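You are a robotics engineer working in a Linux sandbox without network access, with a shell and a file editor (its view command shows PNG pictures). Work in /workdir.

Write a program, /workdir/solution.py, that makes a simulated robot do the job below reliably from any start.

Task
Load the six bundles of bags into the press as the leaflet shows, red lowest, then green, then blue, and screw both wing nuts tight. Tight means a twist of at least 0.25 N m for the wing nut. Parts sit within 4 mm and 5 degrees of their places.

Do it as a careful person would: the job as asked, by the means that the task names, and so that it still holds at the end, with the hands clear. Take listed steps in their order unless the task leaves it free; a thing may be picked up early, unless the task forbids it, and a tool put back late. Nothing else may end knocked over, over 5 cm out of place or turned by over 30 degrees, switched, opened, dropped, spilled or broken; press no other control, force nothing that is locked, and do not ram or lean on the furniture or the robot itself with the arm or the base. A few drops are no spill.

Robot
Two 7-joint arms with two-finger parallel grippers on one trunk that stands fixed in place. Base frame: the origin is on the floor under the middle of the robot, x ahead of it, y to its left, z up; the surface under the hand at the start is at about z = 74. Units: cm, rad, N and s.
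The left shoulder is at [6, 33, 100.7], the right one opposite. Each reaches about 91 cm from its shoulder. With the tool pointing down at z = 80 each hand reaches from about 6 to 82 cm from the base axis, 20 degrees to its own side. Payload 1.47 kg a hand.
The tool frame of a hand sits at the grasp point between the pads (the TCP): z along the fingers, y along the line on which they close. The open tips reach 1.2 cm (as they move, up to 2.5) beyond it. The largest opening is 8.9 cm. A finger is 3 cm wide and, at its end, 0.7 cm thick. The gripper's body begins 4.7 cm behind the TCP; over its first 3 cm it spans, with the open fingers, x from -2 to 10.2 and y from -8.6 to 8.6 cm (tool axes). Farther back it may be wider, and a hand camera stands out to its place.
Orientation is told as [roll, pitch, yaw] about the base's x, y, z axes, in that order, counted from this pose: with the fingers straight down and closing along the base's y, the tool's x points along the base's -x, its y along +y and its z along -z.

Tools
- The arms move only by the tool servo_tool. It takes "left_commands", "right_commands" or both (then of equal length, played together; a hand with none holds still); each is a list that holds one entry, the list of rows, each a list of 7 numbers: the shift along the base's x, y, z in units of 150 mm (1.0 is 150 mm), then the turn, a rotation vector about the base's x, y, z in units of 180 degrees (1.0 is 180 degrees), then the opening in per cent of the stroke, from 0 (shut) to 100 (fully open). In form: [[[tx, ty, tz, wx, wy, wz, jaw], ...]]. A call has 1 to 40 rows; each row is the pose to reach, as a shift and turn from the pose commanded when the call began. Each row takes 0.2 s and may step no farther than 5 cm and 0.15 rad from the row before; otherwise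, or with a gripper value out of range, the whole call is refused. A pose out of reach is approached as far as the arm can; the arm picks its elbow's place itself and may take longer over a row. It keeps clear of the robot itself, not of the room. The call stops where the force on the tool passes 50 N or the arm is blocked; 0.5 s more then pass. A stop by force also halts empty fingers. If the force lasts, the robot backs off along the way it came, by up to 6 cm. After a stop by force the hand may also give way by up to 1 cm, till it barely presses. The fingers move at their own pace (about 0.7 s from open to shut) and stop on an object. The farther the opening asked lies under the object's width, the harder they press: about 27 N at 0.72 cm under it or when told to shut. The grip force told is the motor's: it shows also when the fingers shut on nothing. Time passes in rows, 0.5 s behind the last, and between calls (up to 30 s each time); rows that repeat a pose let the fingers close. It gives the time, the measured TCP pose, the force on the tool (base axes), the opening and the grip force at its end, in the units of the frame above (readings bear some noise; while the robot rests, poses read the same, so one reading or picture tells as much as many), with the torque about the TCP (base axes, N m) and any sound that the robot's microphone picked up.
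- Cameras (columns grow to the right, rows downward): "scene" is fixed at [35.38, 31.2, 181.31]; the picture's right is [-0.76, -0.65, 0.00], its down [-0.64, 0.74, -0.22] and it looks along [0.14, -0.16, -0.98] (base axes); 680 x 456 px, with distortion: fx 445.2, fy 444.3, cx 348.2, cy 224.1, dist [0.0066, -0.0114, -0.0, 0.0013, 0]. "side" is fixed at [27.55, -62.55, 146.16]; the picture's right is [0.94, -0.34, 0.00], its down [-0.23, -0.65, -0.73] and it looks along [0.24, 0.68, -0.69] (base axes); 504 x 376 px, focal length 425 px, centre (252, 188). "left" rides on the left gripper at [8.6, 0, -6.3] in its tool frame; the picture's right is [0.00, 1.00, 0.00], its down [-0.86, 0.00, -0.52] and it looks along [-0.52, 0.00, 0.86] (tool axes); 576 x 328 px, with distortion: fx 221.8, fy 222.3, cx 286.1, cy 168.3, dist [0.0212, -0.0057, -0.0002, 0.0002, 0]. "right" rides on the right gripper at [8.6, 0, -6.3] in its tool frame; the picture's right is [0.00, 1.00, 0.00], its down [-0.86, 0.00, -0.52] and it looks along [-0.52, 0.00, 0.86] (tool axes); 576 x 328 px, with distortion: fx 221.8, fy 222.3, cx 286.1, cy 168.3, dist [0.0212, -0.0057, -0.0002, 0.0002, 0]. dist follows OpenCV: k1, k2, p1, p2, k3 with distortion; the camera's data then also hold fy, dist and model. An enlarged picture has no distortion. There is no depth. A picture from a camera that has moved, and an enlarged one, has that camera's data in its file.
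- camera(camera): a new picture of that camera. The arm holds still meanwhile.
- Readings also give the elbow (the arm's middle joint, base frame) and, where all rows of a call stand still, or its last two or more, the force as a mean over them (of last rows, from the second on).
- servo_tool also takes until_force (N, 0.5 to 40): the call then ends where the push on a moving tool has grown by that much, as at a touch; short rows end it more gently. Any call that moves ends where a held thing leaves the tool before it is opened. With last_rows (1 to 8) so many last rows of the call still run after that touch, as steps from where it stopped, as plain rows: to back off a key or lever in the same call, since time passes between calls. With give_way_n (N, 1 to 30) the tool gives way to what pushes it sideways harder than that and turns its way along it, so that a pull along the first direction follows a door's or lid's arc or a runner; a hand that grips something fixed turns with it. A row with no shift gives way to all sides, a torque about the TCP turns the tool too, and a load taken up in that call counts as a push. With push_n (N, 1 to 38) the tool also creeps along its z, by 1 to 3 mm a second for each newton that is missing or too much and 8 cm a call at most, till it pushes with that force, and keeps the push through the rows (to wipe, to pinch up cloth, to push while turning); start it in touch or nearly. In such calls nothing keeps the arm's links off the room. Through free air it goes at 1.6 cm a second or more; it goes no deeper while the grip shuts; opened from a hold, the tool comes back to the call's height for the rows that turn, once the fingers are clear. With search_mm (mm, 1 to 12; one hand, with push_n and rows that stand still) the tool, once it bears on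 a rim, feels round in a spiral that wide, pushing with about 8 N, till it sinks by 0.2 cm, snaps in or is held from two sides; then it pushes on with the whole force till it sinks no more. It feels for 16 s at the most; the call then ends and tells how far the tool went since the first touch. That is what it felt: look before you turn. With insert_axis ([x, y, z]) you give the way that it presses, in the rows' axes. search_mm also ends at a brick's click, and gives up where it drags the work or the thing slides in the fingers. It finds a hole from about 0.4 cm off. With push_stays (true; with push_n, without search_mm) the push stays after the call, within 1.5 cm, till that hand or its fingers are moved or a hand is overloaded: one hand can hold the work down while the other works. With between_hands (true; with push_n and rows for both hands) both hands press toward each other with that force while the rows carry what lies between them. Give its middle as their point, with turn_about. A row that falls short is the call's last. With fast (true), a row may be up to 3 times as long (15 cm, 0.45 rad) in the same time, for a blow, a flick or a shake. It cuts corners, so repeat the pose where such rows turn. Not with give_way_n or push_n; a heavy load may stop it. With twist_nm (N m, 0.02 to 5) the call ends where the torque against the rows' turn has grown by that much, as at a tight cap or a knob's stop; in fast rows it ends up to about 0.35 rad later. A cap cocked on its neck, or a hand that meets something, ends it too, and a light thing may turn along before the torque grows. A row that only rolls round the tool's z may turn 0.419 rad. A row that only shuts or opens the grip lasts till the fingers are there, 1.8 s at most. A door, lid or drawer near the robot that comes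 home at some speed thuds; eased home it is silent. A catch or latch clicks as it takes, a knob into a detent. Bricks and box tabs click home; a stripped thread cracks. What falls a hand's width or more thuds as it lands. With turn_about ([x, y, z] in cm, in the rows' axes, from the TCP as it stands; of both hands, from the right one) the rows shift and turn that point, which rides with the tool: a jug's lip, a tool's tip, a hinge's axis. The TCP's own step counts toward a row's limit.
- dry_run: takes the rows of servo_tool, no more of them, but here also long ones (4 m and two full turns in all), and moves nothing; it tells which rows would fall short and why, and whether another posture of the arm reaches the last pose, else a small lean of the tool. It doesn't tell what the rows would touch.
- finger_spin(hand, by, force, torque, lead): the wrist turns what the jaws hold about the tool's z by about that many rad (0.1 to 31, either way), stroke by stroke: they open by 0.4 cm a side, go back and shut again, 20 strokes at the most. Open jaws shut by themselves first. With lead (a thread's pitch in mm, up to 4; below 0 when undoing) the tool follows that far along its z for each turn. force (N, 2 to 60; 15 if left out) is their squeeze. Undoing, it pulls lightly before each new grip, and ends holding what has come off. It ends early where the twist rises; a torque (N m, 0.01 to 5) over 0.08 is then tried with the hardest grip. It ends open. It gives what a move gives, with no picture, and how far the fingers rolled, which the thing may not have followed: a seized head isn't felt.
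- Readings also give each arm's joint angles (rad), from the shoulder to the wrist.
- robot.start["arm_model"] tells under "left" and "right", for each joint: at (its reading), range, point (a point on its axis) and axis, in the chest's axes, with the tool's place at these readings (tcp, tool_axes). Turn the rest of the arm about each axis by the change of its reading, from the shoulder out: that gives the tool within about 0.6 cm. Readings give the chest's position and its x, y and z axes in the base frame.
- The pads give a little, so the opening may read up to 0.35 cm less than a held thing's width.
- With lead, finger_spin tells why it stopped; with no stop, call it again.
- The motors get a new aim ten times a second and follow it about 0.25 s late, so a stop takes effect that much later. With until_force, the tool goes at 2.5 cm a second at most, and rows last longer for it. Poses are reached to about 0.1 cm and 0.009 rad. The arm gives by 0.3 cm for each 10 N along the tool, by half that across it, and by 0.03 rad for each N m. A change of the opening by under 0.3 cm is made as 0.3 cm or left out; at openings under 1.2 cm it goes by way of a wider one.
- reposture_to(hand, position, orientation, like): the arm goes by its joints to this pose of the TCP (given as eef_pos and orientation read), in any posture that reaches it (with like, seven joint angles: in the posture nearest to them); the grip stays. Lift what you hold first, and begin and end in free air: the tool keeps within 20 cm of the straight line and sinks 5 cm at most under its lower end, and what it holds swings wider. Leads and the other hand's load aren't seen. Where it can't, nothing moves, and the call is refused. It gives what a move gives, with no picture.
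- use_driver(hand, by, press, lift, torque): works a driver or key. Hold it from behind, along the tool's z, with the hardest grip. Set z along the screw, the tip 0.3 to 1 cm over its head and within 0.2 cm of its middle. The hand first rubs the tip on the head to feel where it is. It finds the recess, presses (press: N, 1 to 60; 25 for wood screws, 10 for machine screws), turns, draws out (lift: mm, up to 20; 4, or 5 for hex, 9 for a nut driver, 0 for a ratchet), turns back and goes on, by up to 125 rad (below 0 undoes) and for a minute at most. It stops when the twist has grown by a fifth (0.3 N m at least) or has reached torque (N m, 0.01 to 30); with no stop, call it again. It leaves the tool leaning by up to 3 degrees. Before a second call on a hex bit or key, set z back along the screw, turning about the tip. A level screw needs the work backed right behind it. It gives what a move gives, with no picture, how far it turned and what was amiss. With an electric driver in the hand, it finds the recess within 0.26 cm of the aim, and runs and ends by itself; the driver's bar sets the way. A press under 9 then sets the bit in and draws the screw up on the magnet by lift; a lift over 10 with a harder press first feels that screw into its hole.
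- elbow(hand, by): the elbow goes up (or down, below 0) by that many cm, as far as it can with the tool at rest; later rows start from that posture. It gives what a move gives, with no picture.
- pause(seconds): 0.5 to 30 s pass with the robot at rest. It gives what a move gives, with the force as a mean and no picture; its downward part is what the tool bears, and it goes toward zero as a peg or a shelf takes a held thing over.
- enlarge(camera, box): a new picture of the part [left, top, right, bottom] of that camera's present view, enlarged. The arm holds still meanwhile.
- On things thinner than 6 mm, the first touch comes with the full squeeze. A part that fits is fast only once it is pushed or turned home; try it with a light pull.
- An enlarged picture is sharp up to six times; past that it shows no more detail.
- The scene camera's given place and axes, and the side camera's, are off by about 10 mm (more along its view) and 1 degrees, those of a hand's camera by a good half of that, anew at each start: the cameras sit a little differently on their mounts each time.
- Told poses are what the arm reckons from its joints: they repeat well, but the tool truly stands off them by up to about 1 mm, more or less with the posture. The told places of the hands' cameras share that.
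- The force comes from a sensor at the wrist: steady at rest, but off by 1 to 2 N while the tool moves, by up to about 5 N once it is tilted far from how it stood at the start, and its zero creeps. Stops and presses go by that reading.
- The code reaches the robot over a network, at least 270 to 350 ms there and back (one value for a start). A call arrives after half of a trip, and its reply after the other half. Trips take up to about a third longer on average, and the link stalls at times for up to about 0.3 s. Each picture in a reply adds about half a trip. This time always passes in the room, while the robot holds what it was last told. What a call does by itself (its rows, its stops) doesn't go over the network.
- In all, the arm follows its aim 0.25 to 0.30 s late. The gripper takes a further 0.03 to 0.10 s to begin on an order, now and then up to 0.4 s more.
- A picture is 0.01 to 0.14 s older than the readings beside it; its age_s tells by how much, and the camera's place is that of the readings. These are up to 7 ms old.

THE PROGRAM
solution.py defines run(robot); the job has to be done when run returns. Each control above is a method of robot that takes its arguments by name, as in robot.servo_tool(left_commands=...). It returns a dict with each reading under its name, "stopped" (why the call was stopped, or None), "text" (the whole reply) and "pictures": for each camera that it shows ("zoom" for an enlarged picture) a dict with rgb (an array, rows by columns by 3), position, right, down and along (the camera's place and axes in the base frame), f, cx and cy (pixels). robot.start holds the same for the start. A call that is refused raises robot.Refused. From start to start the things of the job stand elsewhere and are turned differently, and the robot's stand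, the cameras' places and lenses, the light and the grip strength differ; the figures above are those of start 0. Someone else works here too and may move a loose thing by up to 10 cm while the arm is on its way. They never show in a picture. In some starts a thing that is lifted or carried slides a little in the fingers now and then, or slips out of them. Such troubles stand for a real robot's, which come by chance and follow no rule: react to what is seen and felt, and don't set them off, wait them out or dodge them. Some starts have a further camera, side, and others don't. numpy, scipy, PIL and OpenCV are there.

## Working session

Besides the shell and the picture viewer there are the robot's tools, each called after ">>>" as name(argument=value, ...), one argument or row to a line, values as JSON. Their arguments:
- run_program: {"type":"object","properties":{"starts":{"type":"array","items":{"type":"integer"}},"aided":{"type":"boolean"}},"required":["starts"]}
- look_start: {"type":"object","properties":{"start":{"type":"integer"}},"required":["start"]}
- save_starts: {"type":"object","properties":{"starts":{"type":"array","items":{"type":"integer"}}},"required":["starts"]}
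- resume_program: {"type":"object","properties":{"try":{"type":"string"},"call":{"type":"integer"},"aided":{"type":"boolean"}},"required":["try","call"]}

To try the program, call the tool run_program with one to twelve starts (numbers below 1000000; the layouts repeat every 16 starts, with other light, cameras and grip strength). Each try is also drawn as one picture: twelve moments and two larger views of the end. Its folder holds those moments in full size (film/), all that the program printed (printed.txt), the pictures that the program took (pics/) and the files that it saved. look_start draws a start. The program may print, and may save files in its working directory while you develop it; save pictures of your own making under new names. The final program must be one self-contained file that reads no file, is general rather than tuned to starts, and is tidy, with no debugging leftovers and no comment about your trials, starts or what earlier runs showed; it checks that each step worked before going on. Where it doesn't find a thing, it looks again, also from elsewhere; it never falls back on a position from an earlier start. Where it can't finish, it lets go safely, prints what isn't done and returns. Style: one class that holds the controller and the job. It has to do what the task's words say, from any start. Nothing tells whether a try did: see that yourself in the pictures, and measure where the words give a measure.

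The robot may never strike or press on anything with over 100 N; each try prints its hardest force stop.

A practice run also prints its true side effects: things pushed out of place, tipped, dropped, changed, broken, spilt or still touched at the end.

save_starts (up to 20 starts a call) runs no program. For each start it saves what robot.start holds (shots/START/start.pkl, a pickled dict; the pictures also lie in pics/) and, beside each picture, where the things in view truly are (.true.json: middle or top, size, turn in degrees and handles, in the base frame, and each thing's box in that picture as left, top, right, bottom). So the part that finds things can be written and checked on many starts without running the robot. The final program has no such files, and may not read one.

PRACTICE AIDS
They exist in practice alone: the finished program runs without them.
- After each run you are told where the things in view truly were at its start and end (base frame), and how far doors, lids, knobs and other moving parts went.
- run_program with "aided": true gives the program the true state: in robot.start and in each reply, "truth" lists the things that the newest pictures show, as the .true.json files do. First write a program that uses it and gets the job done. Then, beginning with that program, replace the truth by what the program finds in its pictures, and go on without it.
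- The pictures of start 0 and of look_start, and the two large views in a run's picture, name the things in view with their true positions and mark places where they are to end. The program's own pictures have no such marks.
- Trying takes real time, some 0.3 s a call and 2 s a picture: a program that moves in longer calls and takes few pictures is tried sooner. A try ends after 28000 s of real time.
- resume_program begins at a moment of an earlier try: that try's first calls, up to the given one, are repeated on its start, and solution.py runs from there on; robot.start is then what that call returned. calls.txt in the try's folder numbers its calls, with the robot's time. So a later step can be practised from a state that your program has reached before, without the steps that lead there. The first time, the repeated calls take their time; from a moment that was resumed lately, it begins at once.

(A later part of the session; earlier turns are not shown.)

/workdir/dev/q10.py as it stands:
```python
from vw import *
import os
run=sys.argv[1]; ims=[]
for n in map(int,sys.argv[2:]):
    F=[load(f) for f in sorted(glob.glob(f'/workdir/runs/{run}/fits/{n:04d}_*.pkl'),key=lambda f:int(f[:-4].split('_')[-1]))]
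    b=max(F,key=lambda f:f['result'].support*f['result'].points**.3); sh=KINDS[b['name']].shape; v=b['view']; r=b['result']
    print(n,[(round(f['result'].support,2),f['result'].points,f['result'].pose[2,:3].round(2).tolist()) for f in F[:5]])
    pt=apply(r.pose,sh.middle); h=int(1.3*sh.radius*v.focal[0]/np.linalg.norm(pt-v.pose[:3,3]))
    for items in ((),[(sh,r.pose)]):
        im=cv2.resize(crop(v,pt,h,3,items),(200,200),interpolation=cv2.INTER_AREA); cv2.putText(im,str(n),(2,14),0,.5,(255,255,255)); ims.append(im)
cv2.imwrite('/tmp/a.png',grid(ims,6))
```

```bash
cd /workdir/dev; W=190 ./lg 027_start71 886 905 | cut -c1-190| sed -e 's/T=\[[^]]*\]//'; W=150 ./lg 027_start71 919 960 | cut -c1-150| sed -e 's/T=\[[^]]*\]//' | tail -32;  python q10.py 027_start71 703 723 738 755 776 792 895 901 903
```

```text
886 camera {camera: left}
## fit nut sup 0.96 n 210 moved [ 0.05 -0.12 -0. ] [-0. -0. 6.8] vs truth [-0.06 0.03 0.01] yaw 156.8/157.0
## fit nut sup 0.53 n 263 moved [-0.06 0.33 0. ] [-0. -0. 1.6] vs truth [24.59 7.73 0.01] yaw 71.6/157.0
## fit nut sup 0.59 n 267 moved [0.37 0.13 0.2 ] [ 5.1 -7.9 -30.2] vs truth [24.95 7.87 0.21] yaw 41.6/157.0
## fit nut sup 0.59 n 267 moved [0.37 0.13 0.2 ] [ 5.1 -7.9 -30.2] vs truth [24.95 7.87 0.21] yaw 41.6/157.0
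## fit nut sup 0.49 n 153 moved [ 0.28 -0.44 0. ] [-0. 0. 7.5] vs truth [-0.57 -0.3 -0.25] yaw -2.5/157.0
## fit nut sup 0.62 n 207 moved [ 0.63 -0.48 -0. ] [-0. 0. 3.8] vs truth [-0.22 -0.34 -0.25] yaw -6.2/157.0
## fit nut sup 0.59 n 253 moved [-1.03 -0.13 -0. ] [ 0. -0. 17.2] vs truth [-1.88 0.01 -0.25] yaw 7.2/157.0
## fit nut sup 0.68 n 236 moved [ 0.47 -0.38 0. ] [ 0. 0. -16.8] vs truth [-0.38 -0.24 -0.4 ] yaw -26.8/157.0
## fit nut sup 0.57 n 258 moved [ 0.16 -0.61 0. ] [-0. 0. 9.2] vs truth [24.3 6.04 -0.25] yaw -70.8/157.0
## fit nut sup 0.54 n 243 moved [ 0.24 -0.73 0. ] [-0. -0. 18.1] vs truth [24.38 5.92 -0.25] yaw -61.9/157.0
## fit nut sup 0.49 n 264 moved [ 0.15 -0.49 0. ] [0. 0. 1.5] vs truth [24.29 6.16 -0.25] yaw -78.5/157.0
## fit nut sup 0.65 n 190 moved [ 0.3 -0.44 0. ] [-0. -0. 12.8] vs truth [24.44 6.21 -0.4 ] yaw -67.2/157.0
## fit nut sup 0.81 n 239 moved [ 0.28 -0.04 0.13] [ 18.5 3.6 -23.8] vs truth [24.72 6.17 -0.26] yaw -91.3/157.0
## fit nut sup 0.75 n 251 moved [-0.03 0.02 0.02] [ 6. -0.9 -3.3] vs truth [24.68 6.2 -0.24] yaw -94.3/157.0
## fit nut sup 0.26 n 232 moved [ 0.01 0.2 -0.01] [0. 0. 7.3] vs truth [ 6.15 -56.39 -0.26] yaw -132.7/157.0
## fit nut sup 0.25 n 238 moved [ 0.19 0.28 -0.01] [ 0. -0. -6.] vs truth [ 6.33 -56.32 -0.26] yaw -146.0/157.0
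## fit nut sup 0.29 n 236 moved [ 0.1 0.24 -0.01] [-0. -0. -6.6] vs truth [ 6.24 -56.36 -0.26] yaw -146.6/157.0
## fit nut sup 0.37 n 247 moved [-0.02 0.32 -0.01] [-0. 0. 11.1] vs truth [ 6.12 -56.27 -0.41] yaw -128.9/157.0
## fit nut sup 0.43 n 246 moved [-0.24 0.44 -0. ] [-0. -0. -4.2] vs truth [ 9.16 -1.92 14.11] yaw 125.8/157.0
## fit nut sup 0.54 n 171 moved [0.1 1.56 0.03] [ 3. -14.7 14.9] vs truth [ 9.26 -0.35 14.14] yaw 139.9/157.0
## fit nut sup 0.54 n 171 moved [0.1 1.56 0.03] [ 3. -14.7 14.9] vs truth [ 9.26 -0.35 14.14] yaw 139.9/157.0
## fit nut sup 0.60 n 255 moved [-0.26 0.28 -0.01] [ 0. 0. -1.9] vs truth [ 8.39 -14.07 14.1 ] yaw 123.1/157.0
## fit nut sup 0.46 n 267 moved [-0.02 0.23 0.19] [-9.6 2.2 -4.7] vs truth [ 8.37 -13.84 14.29] yaw 118.8/157.0
## fit nut sup 0.46 n 267 moved [-0.02 0.23 0.19] [-9.6 2.2 -4.7] vs truth [ 8.37 -13.84 14.29] yaw 118.8/157.0
## fit nut sup 0.42 n 266 moved [-0.16 0.26 -0. ] [-0. -0. -1.3] vs truth [ 8.24 -6.59 14.11] yaw -1.3/157.0
## fit nut sup 0.50 n 262 moved [ 0.03 -0.29 -0.21] [-14. -13.8 0.9] vs truth [ 8.28 -6.88 13.9 ] yaw 1.3/157.0
## fit nut sup 0.50 n 262 moved [ 0.03 -0.29 -0.21] [-14. -13.8 0.9] vs truth [ 8.28 -6.88 13.9 ] yaw 1.3/157.0
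## fit nut sup 0.35 n 267 moved [-0.46 0.19 -0.01] [ 0. 0. -9.8] vs truth [ 8.44 -11.41 14.1 ] yaw 35.2/157.0
## fit nut sup 0.38 n 265 moved [-0.37 -0.21 0.21] [ 3.3 -0.3 3.3] vs truth [ 8.07 -11.62 14.31] yaw 38.5/157.0
## fit nut sup 0.38 n 265 moved [-0.37 -0.21 0.21] [ 3.3 -0.3 3.3] vs truth [ 8.07 -11.62 14.31] yaw 38.5/157.0
## fit nut sup 0.35 n 262 moved [-0.8 -0.11 -0. ] [ 0. 0. -9.4] vs truth [ 8.35 -5.22 14.11] yaw 35.6/157.0
## fit nut sup 0.40 n 262 moved [-0.12 0.19 0.23] [ 1.9 11. 0.1] vs truth [ 8.23 -5.03 14.34] yaw 36.3/157.0
## fit nut sup 0.40 n 262 moved [-0.12 0.19 0.23] [ 1.9 11. 0.1] vs truth [ 8.23 -5.03 14.34] yaw 36.3/157.0
## fit nut sup 0.69 n 229 moved [ 0.03 -0.05 -0.01] [ 0. -0. -6.] vs truth [ 8.93 -0.9 13.84] yaw 114.0/157.0
## fit nut sup 0.65 n 191 moved [0.76 0.79 0. ] [ 0. -0. 5.8] vs truth [ 9.67 -0.05 13.85] yaw 125.8/157.0
## fit nut sup 0.63 n 219 moved [-0.02 -0.11 0. ] [-0. -0. 6.1] vs truth [ 8.89 -0.96 13.85] yaw 126.1/157.0
## fit nut sup 0.70 n 212 moved [ 0.29 -0.01 0. ] [-0. 0. 2.7] vs truth [ 9.2 -0.86 13.7 ] yaw 122.7/157.0
## fit nut sup 0.74 n 132 moved [ 0.1 0.09 -0.1 ] [ 2.6 -13.1 -1.4] vs truth [ 9.04 -0.81 13.74] yaw 112.3/157.0
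## fit nut sup 0.74 n 132 moved [ 0.1 0.09 -0.1 ] [ 2.6 -13.1 -1.4] vs truth [ 9.04 -0.81 13.74] yaw 112.3/157.0
## fit nut sup 0.44 n 251 moved [-1. -0.6 -0. ] [ 0. -0. -4.6] vs truth [ 7.89 -14.21 13.85] yaw -64.6/157.0
## fit nut sup 0.44 n 241 moved [ 0.04 -0.17 0. ] [ -0. 0. -14.7] vs truth [ 8.93 -13.78 13.85] yaw -74.7/157.0
## fit nut sup 0.49 n 244 moved [-0.99 -0.84 0. ] [-0. -0. -8.] vs truth [ 7.9 -14.44 13.85] yaw -68.0/157.0
## fit nut sup 0.40 n 250 moved [ 0.44 -0. 0. ] [ 0. 0. -18.] vs truth [ 9.33 -13.61 13.7 ] yaw -78.0/157.0
## fit nut sup 0.61 n 242 moved [-0.61 -0.93 0.48] [-5. -1.1 2.8] vs truth [ 7.3 -15.37 14.33] yaw -64.8/157.0
## fit nut sup 0.62 n 223 moved [ 0.61 -0.4 0.25] [-2.2 -1.6 3. ] vs truth [ 7.91 -15.77 14.58] yaw -62.0/157.0
## fit nut sup 0.25 n 242 moved [ 0.07 0.24 -0. ] [ 0. -0. 2.2] vs truth [ 9.46 -4.1 13.85] yaw -117.8/157.0
## fit nut sup 0.33 n 252 moved [-0.17 0.38 -0. ] [ 0. -0. -7.1] vs truth [ 9.22 -3.96 13.85] yaw -127.1/157.0
## fit nut sup 0.23 n 243 moved [0.22 0.25 0. ] [ 0. -0. 1.5] vs truth [ 9.61 -4.1 13.85] yaw -118.5/157.0
## fit nut sup 0.35 n 235 moved [0.27 0.21 0. ] [ 0. 0. 12.8] vs truth [ 9.67 -4.14 13.7 ] yaw -107.2/157.0
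## fit nut sup 0.50 n 224 moved [-0.06 0.26 -0.02] [-6.7 11.1 10.3] vs truth [ 9.61 -3.88 13.69] yaw -96.1/157.0
## fit nut sup 0.53 n 192 moved [ 0.06 1.43 -0.03] [1.9 0.1 1.3] vs truth [ 9.67 -2.46 13.66] yaw -94.8/157.0
## fit nut sup 0.56 n 230 moved [ 0.52 -0.06 0. ] [ 0. 0. -8.8] vs truth [ 8.68 -16.41 13.85] yaw 51.2/157.0
## fit nut sup 0.58 n 211 moved [ 0.41 -0.26 0.01] [ 0. -0. -4.2] vs truth [ 8.56 -16.62 13.86] yaw 55.8/157.0
## fit nut sup 0.62 n 199 moved [ 0.38 -0.18 0.01] [ 0. 0. 18.4] vs truth [ 8.54 -16.54 13.86] yaw 78.4/157.0
## fit nut sup 0.56 n 221 moved [ 0.43 -0.29 0.01] [ 0. 0. -5.2] vs truth [ 8.59 -16.64 13.71] yaw 54.8/157.0
## fit nut sup 0.75 n 202 moved [-0.15 -0.16 0.17] [ 11.5 -24.2 -6.5] vs truth [ 8.38 -16.7 14.02] yaw 82.6/157.0
## fit nut sup 0.75 n 202 moved [-0.15 -0.16 0.17] [ 11.5 -24.2 -6.5] vs truth [ 8.38 -16.7 14.02] yaw 82.6/157.0
## fit nut sup 0.50 n 135 moved [-0.1 0.1 -0. ] [ 0. 0. -3.9] vs truth [ 10.79 -19.49 13.85] yaw -133.9/157.0
## fit nut sup 0.61 n 137 moved [0.5 0.32 0. ] [-0. -0. 9.1] vs truth [ 11.39 -19.27 13.85] yaw -120.9/157.0
## fit nut sup 0.36 n 115 moved [-0.44 -0.32 -0. ] [ 0. 0. 11.3] vs truth [ 10.45 -19.91 13.85] yaw -118.7/157.0
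## fit nut sup 0.53 n 116 moved [-1.01 0.1 -0.01] [ 0. -0. 5.6] vs truth [ 9.88 -19.49 13.69] yaw -124.4/157.0
## fit nut sup 0.66 n 160 moved [ 0.04 -0.03 0.06] [ -7.9 -10.9 -3.7] vs truth [ 11.44 -19.3 13.91] yaw -120.4/157.0
## fit nut sup 0.66 n 160 moved [ 0.04 -0.03 0.06] [ -7.9 -10.9 -3.7] vs truth [ 11.44 -19.3 13.91] yaw -120.4/157.0
## fit nut sup 0.46 n 232 moved [-0.02 0.13 -0. ] [ 0. 0. -4.9] vs truth [ 14.63 -17.72 11.71] yaw 90.1/157.0
## fit nut sup 0.61 n 223 moved [ 0.03 0.28 -0.2 ] [-0.5 3.1 -1. ] vs truth [ 14.66 -17.44 11.51] yaw 89.1/157.0
## fit nut sup 0.61 n 222 moved [ 0.02 -0.01 -0.03] [ 0. -0. -0.] vs truth [ 14.68 -17.46 11.48] yaw 89.1/157.0
## fit nut sup 0.51 n 150 moved [ 0.2 -0.22 0. ] [ 0. 0. -14.3] vs truth [ 9.6 0.68 11.71] yaw 55.7/157.0
## fit nut sup 0.00 n 0 moved [ 0.49 -1.3 -0.08] [14.1 11.7 3.3] vs truth [10.09 -0.62 11.63] yaw 58.2/157.0
## fit nut sup 0.00 n 0 moved [ 0.49 -1.3 -0.08] [14.1 11.7 3.3] vs truth [10.09 -0.62 11.63] yaw 58.2/157.0
## fit nut sup 0.55 n 238 moved [ 0.43 -0.06 0.01] [0. 0. 9.1] vs truth [ 14.57 -18.16 11.46] yaw -110.9/157.0
## fit nut sup 0.43 n 228 moved [ 0.35 -0.17 0.01] [ 0. -0. 1.6] vs truth [ 14.49 -18.26 11.46] yaw -118.4/157.0
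## fit nut sup 0.58 n 251 moved [ 0.25 -0.18 0. ] [ 0. -0. -9.7] vs truth [ 14.39 -18.28 11.45] yaw -129.7/157.0
## fit nut sup 0.56 n 248 moved [-0.04 -0.3 0. ] [-0. -0. -1.7] vs truth [ 14.11 -18.4 11.31] yaw -121.7/157.0
## fit nut sup 0.61 n 246 moved [ 0.07 -0.14 -0.2 ] [-10.3 -14.5 5.3] vs truth [ 14.46 -18.42 11.25] yaw -129.9/157.0
## fit nut sup 0.61 n 246 moved [ 0.07 -0.14 -0.2 ] [-10.3 -14.5 5.3] vs truth [ 14.46 -18.42 11.25] yaw -129.9/157.0
## fit nut sup 0.65 n 160 moved [-0.06 0.5 -0.01] [-0. 0. -1.5] vs truth [ 17.34 -36.86 0.4 ] yaw 83.5/157.0
## fit nut sup 0.64 n 160 moved [ 0.05 0.19 -0.13] [-4.7 0.8 -0.6] vs truth [ 17.39 -36.66 0.27] yaw 82.9/157.0
## fit nut sup 0.64 n 160 moved [ 0.05 0.19 -0.13] [-4.7 0.8 -0.6] vs truth [ 17.39 -36.66 0.27] yaw 82.9/157.0
## fit nut sup 0.51 n 209 moved [0.38 0.06 0. ] [ 0. 0. -10.7] vs truth [ 20.28 -26.79 0.41] yaw 84.3/157.0
## fit nut sup 0.55 n 202 moved [-0.25 -0.56 0.28] [-14.6 19.1 -1.3] vs truth [ 20.03 -27.35 0.7 ] yaw 85.5/157.0
## fit nut sup 0.55 n 202 moved [-0.25 -0.56 0.28] [-14.6 19.1 -1.3] vs truth [ 20.03 -27.35 0.7 ] yaw 85.5/157.0
## fit nut sup 0.55 n 186 moved [-0.27 0.38 -0.01] [0. 0. 2.4] vs truth [ 20.13 -22.97 0.4 ] yaw 97.4/157.0
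## fit nut sup 0.65 n 164 moved [-0.07 0.36 -0.22] [ -1.5 -17.5 7. ] vs truth [ 20.06 -22.61 0.18] yaw 103.8/157.0
## fit nut sup 0.65 n 164 moved [-0.03 0. -0.03] [-0.3 -4.9 2. ] vs truth [ 20.02 -22.61 0.16] yaw 105.3/157.0
## fit nut sup 0.68 n 123 moved [-0.03 -0.71 0.01] [-0. 0. 16.3] vs truth [ 18.37 -34.81 0.42] yaw 51.3/157.0
## fit nut sup 0.62 n 167 moved [-0.54 -0.52 0.04] [ 7.1 -22.1 21.8] vs truth [ 17.83 -35.33 0.46] yaw 75.8/157.0
## fit nut sup 0.62 n 167 moved [-0.54 -0.52 0.04] [ 7.1 -22.1 21.8] vs truth [ 17.83 -35.33 0.46] yaw 75.8/157.0
## fit nut sup 0.68 n 113 moved [-0.51 0.58 -0.01] [ -0. -0. -22.1] vs truth [ 17.38 -26.77 0.4 ] yaw 87.9/157.0
## fit nut sup 0.80 n 106 moved [-0.02 0.14 -0.09] [ 6.7 -7.7 -8.8] vs truth [ 17.37 -26.63 0.3 ] yaw 79.5/157.0
## fit nut sup 0.77 n 31 moved [-0.2 0.4 -0.36] [ 1.5 -4. -0.9] vs truth [ 17.17 -26.23 -0.05] yaw 79.2/157.0
## fit nut sup 0.61 n 122 moved [-0.43 -0.14 -0. ] [ 0. -0. -9.2] vs truth [ 19.97 -30.24 0.41] yaw 75.8/157.0
## fit nut sup 0.71 n 195 moved [-0.68 0.03 -0.35] [ 12.1 -5.7 -20.2] vs truth [ 19.29 -30.21 0.06] yaw 55.6/157.0
## fit nut sup 0.69 n 193 moved [ 0.03 -0.02 -0. ] [-1.1 -4.4 -2.3] vs truth [ 19.33 -30.22 0.06] yaw 54.3/157.0
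## fit nut sup 0.51 n 156 moved [ 0.18 0.53 -0. ] [-0. -0. 6.] vs truth [ 19.32 -25.81 0.15] yaw -134.0/157.0
## fit nut sup 0.56 n 129 moved [ 0.18 0.77 -0.01] [-0. 0. 14.] vs truth [ 19.32 -25.58 0.14] yaw -126.0/157.0
## fit nut sup 0.38 n 82 moved [-0.56 0.35 -0.01] [ 0. 0. -8.4] vs truth [ 18.59 -25.99 0.14] yaw -148.4/157.0
## fit nut sup 0.50 n 115 moved [ 0.19 0.36 -0. ] [-0. 0. 2.] vs truth [ 19.34 -25.99 -0. ] yaw -138.0/157.0
## fit nut sup 0.64 n 128 moved [-0.19 -0.24 0.07] [ 16.3 -10.5 -1.7] vs truth [ 19.12 -25.82 0.21] yaw -128.4/157.0
## fit nut sup 0.71 n 101 moved [ 0.04 0.35 -0.19] [ 9.7 -2.1 0.3] vs truth [ 19.16 -25.47 0.03] yaw -132.3/157.0
## fit nut sup 0.80 n 126 moved [ 0.74 0.56 -0. ] [-0. -0. -1.1] vs truth [ 18.13 -36.29 0.15] yaw -91.1/157.0
## fit nut sup 0.82 n 114 moved [0.69 0.25 0. ] [ 0. -0. 7.7] vs truth [ 18.08 -36.6 0.15] yaw -82.3/157.0
## fit nut sup 0.82 n 131 moved [ 0.69 0.78 -0.01] [ 0. 0. -7.6] vs truth [ 18.08 -36.07 0.14] yaw -97.6/157.0
## fit nut sup 0.56 n 75 moved [0.76 0.07 0.01] [-0. -0. 3.5] vs truth [ 18.15 -36.78 0.01] yaw -86.5/157.0
## fit nut sup 0.72 n 160 moved [-0.01 0.32 -0.01] [ 0. -0. -1.7] vs truth [ 18.63 -33.02 0.14] yaw -131.7/157.0
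## fit nut sup 0.57 n 148 moved [ 0.17 0.52 -0.01] [ 0. -0. -11.3] vs truth [ 18.81 -32.82 0.14] yaw -141.3/157.0
## fit nut sup 0.65 n 158 moved [ 0.13 0.12 -0. ] [ 0. 0. -3.2] vs truth [ 18.77 -33.22 0.15] yaw -133.2/157.0
## fit nut sup 0.68 n 152 moved [ 0.14 0.41 -0.01] [ 0. -0. -0.5] vs truth [ 18.78 -32.93 -0.01] yaw -130.5/157.0
## fit nut sup 0.66 n 140 moved [ 0.01 0.34 -0.36] [ -5.1 -18.3 -2. ] vs truth [ 18.64 -32.69 -0.22] yaw -132.4/157.0
## fit nut sup 0.66 n 140 moved [ 0.01 0.34 -0.36] [ -5.1 -18.3 -2. ] vs truth [ 18.64 -32.69 -0.22] yaw -132.4/157.0
## fit nut sup 0.60 n 214 moved [0.34 0.01 0. ] [-0. 0. -3.6] vs truth [ 20.5 -28.09 0.15] yaw 96.4/157.0
## fit nut sup 0.66 n 196 moved [ 0.38 -0.05 0.01] [ 0. -0. -6.8] vs truth [ 20.54 -28.15 0.16] yaw 93.2/157.0
## fit nut sup 0.57 n 212 moved [ 0.41 -0.07 0. ] [ 0. 0. -7.3] vs truth [ 20.56 -28.17 0.15] yaw 92.7/157.0
## fit nut sup 0.57 n 231 moved [ 0.09 0.15 -0. ] [ 0. 0. -9.7] vs truth [ 20.25 -27.95 -0. ] yaw 90.3/157.0
## fit nut sup 0.68 n 198 moved [-0.01 0.03 0.1 ] [-2.3 -1.4 -2.5] vs truth [ 20.52 -28.12 0.26] yaw 90.2/157.0
## fit nut sup 0.68 n 198 moved [-0.01 0.03 0.1 ] [-2.3 -1.4 -2.5] vs truth [ 20.52 -28.12 0.26] yaw 90.2/157.0
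## fit nut sup 0.72 n 125 moved [-0.28 -0.06 -0. ] [ 0. -0. 5.6] vs truth [ 19.61 -23.17 0.15] yaw -64.4/157.0
## fit nut sup 0.71 n 104 moved [-0.36 0.12 -0.01] [ 0. -0. 10.] vs truth [ 19.53 -22.98 0.14] yaw -60.0/157.0
## fit nut sup 0.78 n 107 moved [-0.5 0.3 -0.01] [0. 0. 7.8] vs truth [ 19.39 -22.8 0.14] yaw -62.2/157.0
## fit nut sup 0.81 n 141 moved [-0.15 0.14 -0. ] [ 0. 0. -19.3] vs truth [ 19.74 -22.96 -0. ] yaw -89.3/157.0
## fit nut sup 0.93 n 41 moved [ 0.04 -0.38 0. ] [ -0. 0.1 -45.4] vs truth [11.44 1.02 5.21] yaw 19.6/157.0
## fit nut sup 0.45 n 83 moved [-0.08 -0.45 -0. ] [-0. -0. -1.2] vs truth [12.07 1.2 2.01] yaw 68.8/157.0
## fit nut sup 0.97 n 40 moved [ 0.3 -0.09 0.07] [ 7.5 -1.4 -47.2] vs truth [12.37 1.1 2.08] yaw 21.3/157.0
## fit nut sup 1.00 n 36 moved [-0.29 0.08 -0.1 ] [-4. -1.5 -5.3] vs truth [12.09 1.18 1.99] yaw 16.5/157.0
## dump 886 slide 
## dump 886 advance nut
887 reposture_to {hand: left} t=2174.8 l p=[ 30. 32.97 110. ] F=[-0.6 -0.8 -0.7]  gap=8.88 g=0.0
 | stops so far: 1
888 t=2176.4 r p=[ 30.01 -37.95 109.99] F=[0.7 0.6 0.2]  gap=3.12 g=0.1
 | stops so far: 1
889 reposture_to {hand: right} t=2179.3 r p=[ 51.36 -22.73 112.95] F=[ 0.8 0.6 -0.3]  gap=3.08 g=0.1
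 | stops so far: 1
890 reposture_to {hand: right} t=2182.0 r p=[ 54.95 13.34 103.99] F=[1.1 0.4 0.2]  gap=3.08 g=0.0
 | stops so far: 1
891 t=2184.4 r p=[54.84 13.26 85.01] F=[ 1.2 0.7 -0.3]  gap=3.08 g=0.0
 | stops so far: 1
892 enlarge {camera: right, box: [146, 122, 434, 286]}
## fit nut sup 0.91 n 231 moved [ 0.09 -0.01 -0.01] [ 0.1 -0. -0.7] vs truth [ 0.04 0.02 -0. ] yaw 156.1/157.0
893 t=2186.5 r p=[54.99 13.41 85.09] F=[ 1.2 0.5 -0.5]  gap=3.08 g=0.1
 | stops so far: 1
894 {until_force: 2.5} t=2190.8 r p=[55. 13.28 77.04] F=[ 1.1 0.2 -0.1]  gap=3.08 g=0.1
 | stops so far: 1
895 enlarge {camera: right, box: [146, 151, 434, 315]}
## fit nut sup 0.90 n 231 moved [ 0.01 -0.02 0.04] [ 0.1 -0. -0.1] vs truth [0.05 0. 0.04] yaw 156.0/157.0
896 t=2192.9 r p=[54.98 13.26 77.02] F=[1.2 0.2 0. ]  gap=1.88 g=27.3
 | stops so far: 1
897 t=2195.1 r p=[55. 13.26 80.05] F=[ 1.1 0.8 -0.4]  gap=1.88 g=27.6
 | stops so far: 1
898 t=2197.2 r p=[54.99 13.24 85.06] F=[ 1.4 0.3 -0.6]  gap=1.88 g=26.9
 | stops so far: 1
899 t=2199.6 r p=[ 54.9 13.43 104.03] F=[ 1.2 0.5 -0.3]  gap=1.88 g=26.9
 | stops so far: 1
900 reposture_to {hand: right} t=2201.5 r p=[ 63.7 12.75 104.01] F=[ 1.2 0.7 -0.4]  gap=1.88 g=28.1
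 | stops so far: 1
901 enlarge {camera: right, box: [147, 151, 435, 315]}
## fit nut sup 0.89 n 267 moved [ 0.01 -0.03 0.01] [ 0.4 0.2 -0.5] vs truth [0.05 0.09 0.02] yaw -173.5/-172.0
902 t=2203.7 r p=[63.61 12.69 97.62] F=[ 1.5 0.6 -0.5]  gap=1.88 g=27.4
 | stops so far: 1
903 enlarge {camera: right, box: [147, 150, 435, 314]}
## fit nut sup 0.90 n 268 moved [-0. -0. -0.01] [ 0. -0.3 -0.1] vs truth [0.07 0.02 0.02] yaw -173.0/-172.0
## fit rods sup 0.89 n 64 moved [ 0.06 0.14 -0. ] [-0. 0. -0.]
904 t=2206.0 r p=[65.24 13.1 97.74] F=[ 1.6 0.5 -0.8]  gap=1.88 g=27.4
 | stops so far: 1
905 {until_force: 2.5} t=2209.2 r p=[65.15 13.12 95.2 ] F=[1.2 0.7 0.3]  gap=1.88 g=27.6 TOUCH r9
 | stops so far: 1
## height 0.94
927 {until_force: 2.5} t=2257.2 r p=[65.29 13.41 95.2 ] F=[0.9 0.6 0.5]  gap=1.88 g=27.3 TOUCH r8
 | stops so far: 1
## height 0.94
928 t=2259.1 r p=[64.95 12.98 95.72] F=[ 1.5 0.4 -0.5]  gap=1.88 g=27.4
 | stops so far: 1
929 {until_force: 2.5} t=2261.9 r p=[64.91 12.96 95.06] F=[ 2.2 1.2 -0.7]  gap=1.88 g=27.5 TOUCH r10
 | stops so far: 1
## height 0.8
## MISHAP the nut does not go down to its place
930 t=2263.5 r p=[64.85 12.89 97.77] F=[ 0.8 0.9 -0.5]  gap=1.88 g=27.0
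 | stops so far: 1
931 t=2265.1 r p=[ 63.63 12.76 104.08] F=[ 1.3 0.9 -0.6]  gap=1.88 g=27.5
 | stops so far: 1
932 reposture_to {hand: right} t=2270.2 r p=[ 39.13 -1.17 103.95] F=[1. 1. 0.1]  gap=1.88 g=27.2
 | stops so far: 1
933 enlarge {camera: right, box: [147, 150, 435, 314]}
## fit nut sup 0.92 n 267 moved [-0. 0.01 0.03] [-1.4 -0.7 0.8] vs truth [-0.14 0.04 -0.03] yaw -46.8/-46.0
934 t=2273.2 r p=[39.18 -1.3 85.01] F=[0.9 1. 0.3]  gap=1.88 g=27.8
 | stops so far: 1
935 {until_force: 2.5} t=2278.4 r p=[39.23 -1.23 77. ] F=[0.9 1.2 1.2]  gap=1.88 g=27.6 TOUCH r10
 | stops so far: 1
## height 0.02
936 t=2279.8 r p=[39.23 -1.23 77. ] F=[1.1 1.3 1. ]  gap=2.48 g=0.0
 | stops so far: 1
937 t=2281.7 r p=[39.22 -1.26 79.01] F=[0.7 1.5 0.8]  gap=2.48 g=0.0
 | stops so far: 1
938 t=2283.7 r p=[39.21 -1.3 84.97] F=[0.9 1.2 0.7]  gap=2.48 g=0.0
 | stops so far: 1
939 t=2286.2 r p=[ 39.16 -1.24 104.08] F=[1.1 0.9 0.9]  gap=2.48 g=0.1
 | stops so far: 1
940 reposture_to {hand: right} t=2289.3 r p=[ 30.02 -37.98 110.04] F=[ 0.9 0.8 -0.2]  gap=2.48 g=0.1
 | stops so far: 1
703 [(np.float64(0.53), 256, [0.0, 1.0, -0.0]), (np.float64(0.84), 263, [-0.31, 0.95, -0.0]), (np.float64(0.47), 263, [0.31, 0.95, -0.0]), (np.float64(0.4), 248, [-0.0, 0.85, -0.53])]
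723 [(np.float64(0.55), 248, [-0.0, 1.0, -0.0]), (np.float64(0.85), 262, [-0.31, 0.95, -0.0]), (np.float64(0.5), 263, [0.31, 0.95, -0.0]), (np.float64(0.29), 248, [0.0, 0.85, -0.53])]
738 [(np.float64(0.58), 263, [-0.0, 1.0, 0.0]), (np.float64(0.82), 251, [-0.31, 0.95, -0.0]), (np.float64(0.55), 260, [0.31, 0.95, 0.0]), (np.float64(0.41), 265, [-0.0, 0.85, -0.53])]
755 [(np.float64(0.52), 243, [-0.0, 1.0, 0.0]), (np.float64(0.73), 231, [-0.31, 0.95, -0.0]), (np.float64(0.54), 215, [0.31, 0.95, 0.0]), (np.float64(0.46), 248, [-0.0, 0.85, -0.53])]
776 [(np.float64(0.54), 221, [0.0, 1.0, 0.0]), (np.float64(0.79), 232, [-0.31, 0.95, 0.0]), (np.float64(0.57), 189, [0.31, 0.95, -0.0]), (np.float64(0.43), 196, [0.0, 0.85, -0.53])]
792 [(np.float64(0.74), 223, [-0.0, 1.0, 0.0]), (np.float64(0.77), 242, [-0.31, 0.95, 0.0]), (np.float64(0.63), 243, [0.31, 0.95, 0.0]), (np.float64(0.55), 236, [0.0, 0.85, -0.53])]
895 [(np.float64(0.9), 231, [-0.0, -0.0, 1.0])]
901 [(np.float64(0.89), 267, [0.01, -0.01, 1.0])]
903 [(np.float64(0.9), 268, [-0.0, -0.0, 1.0]), (np.float64(0.89), 64, [0.0, 0.0, 1.0])]
```

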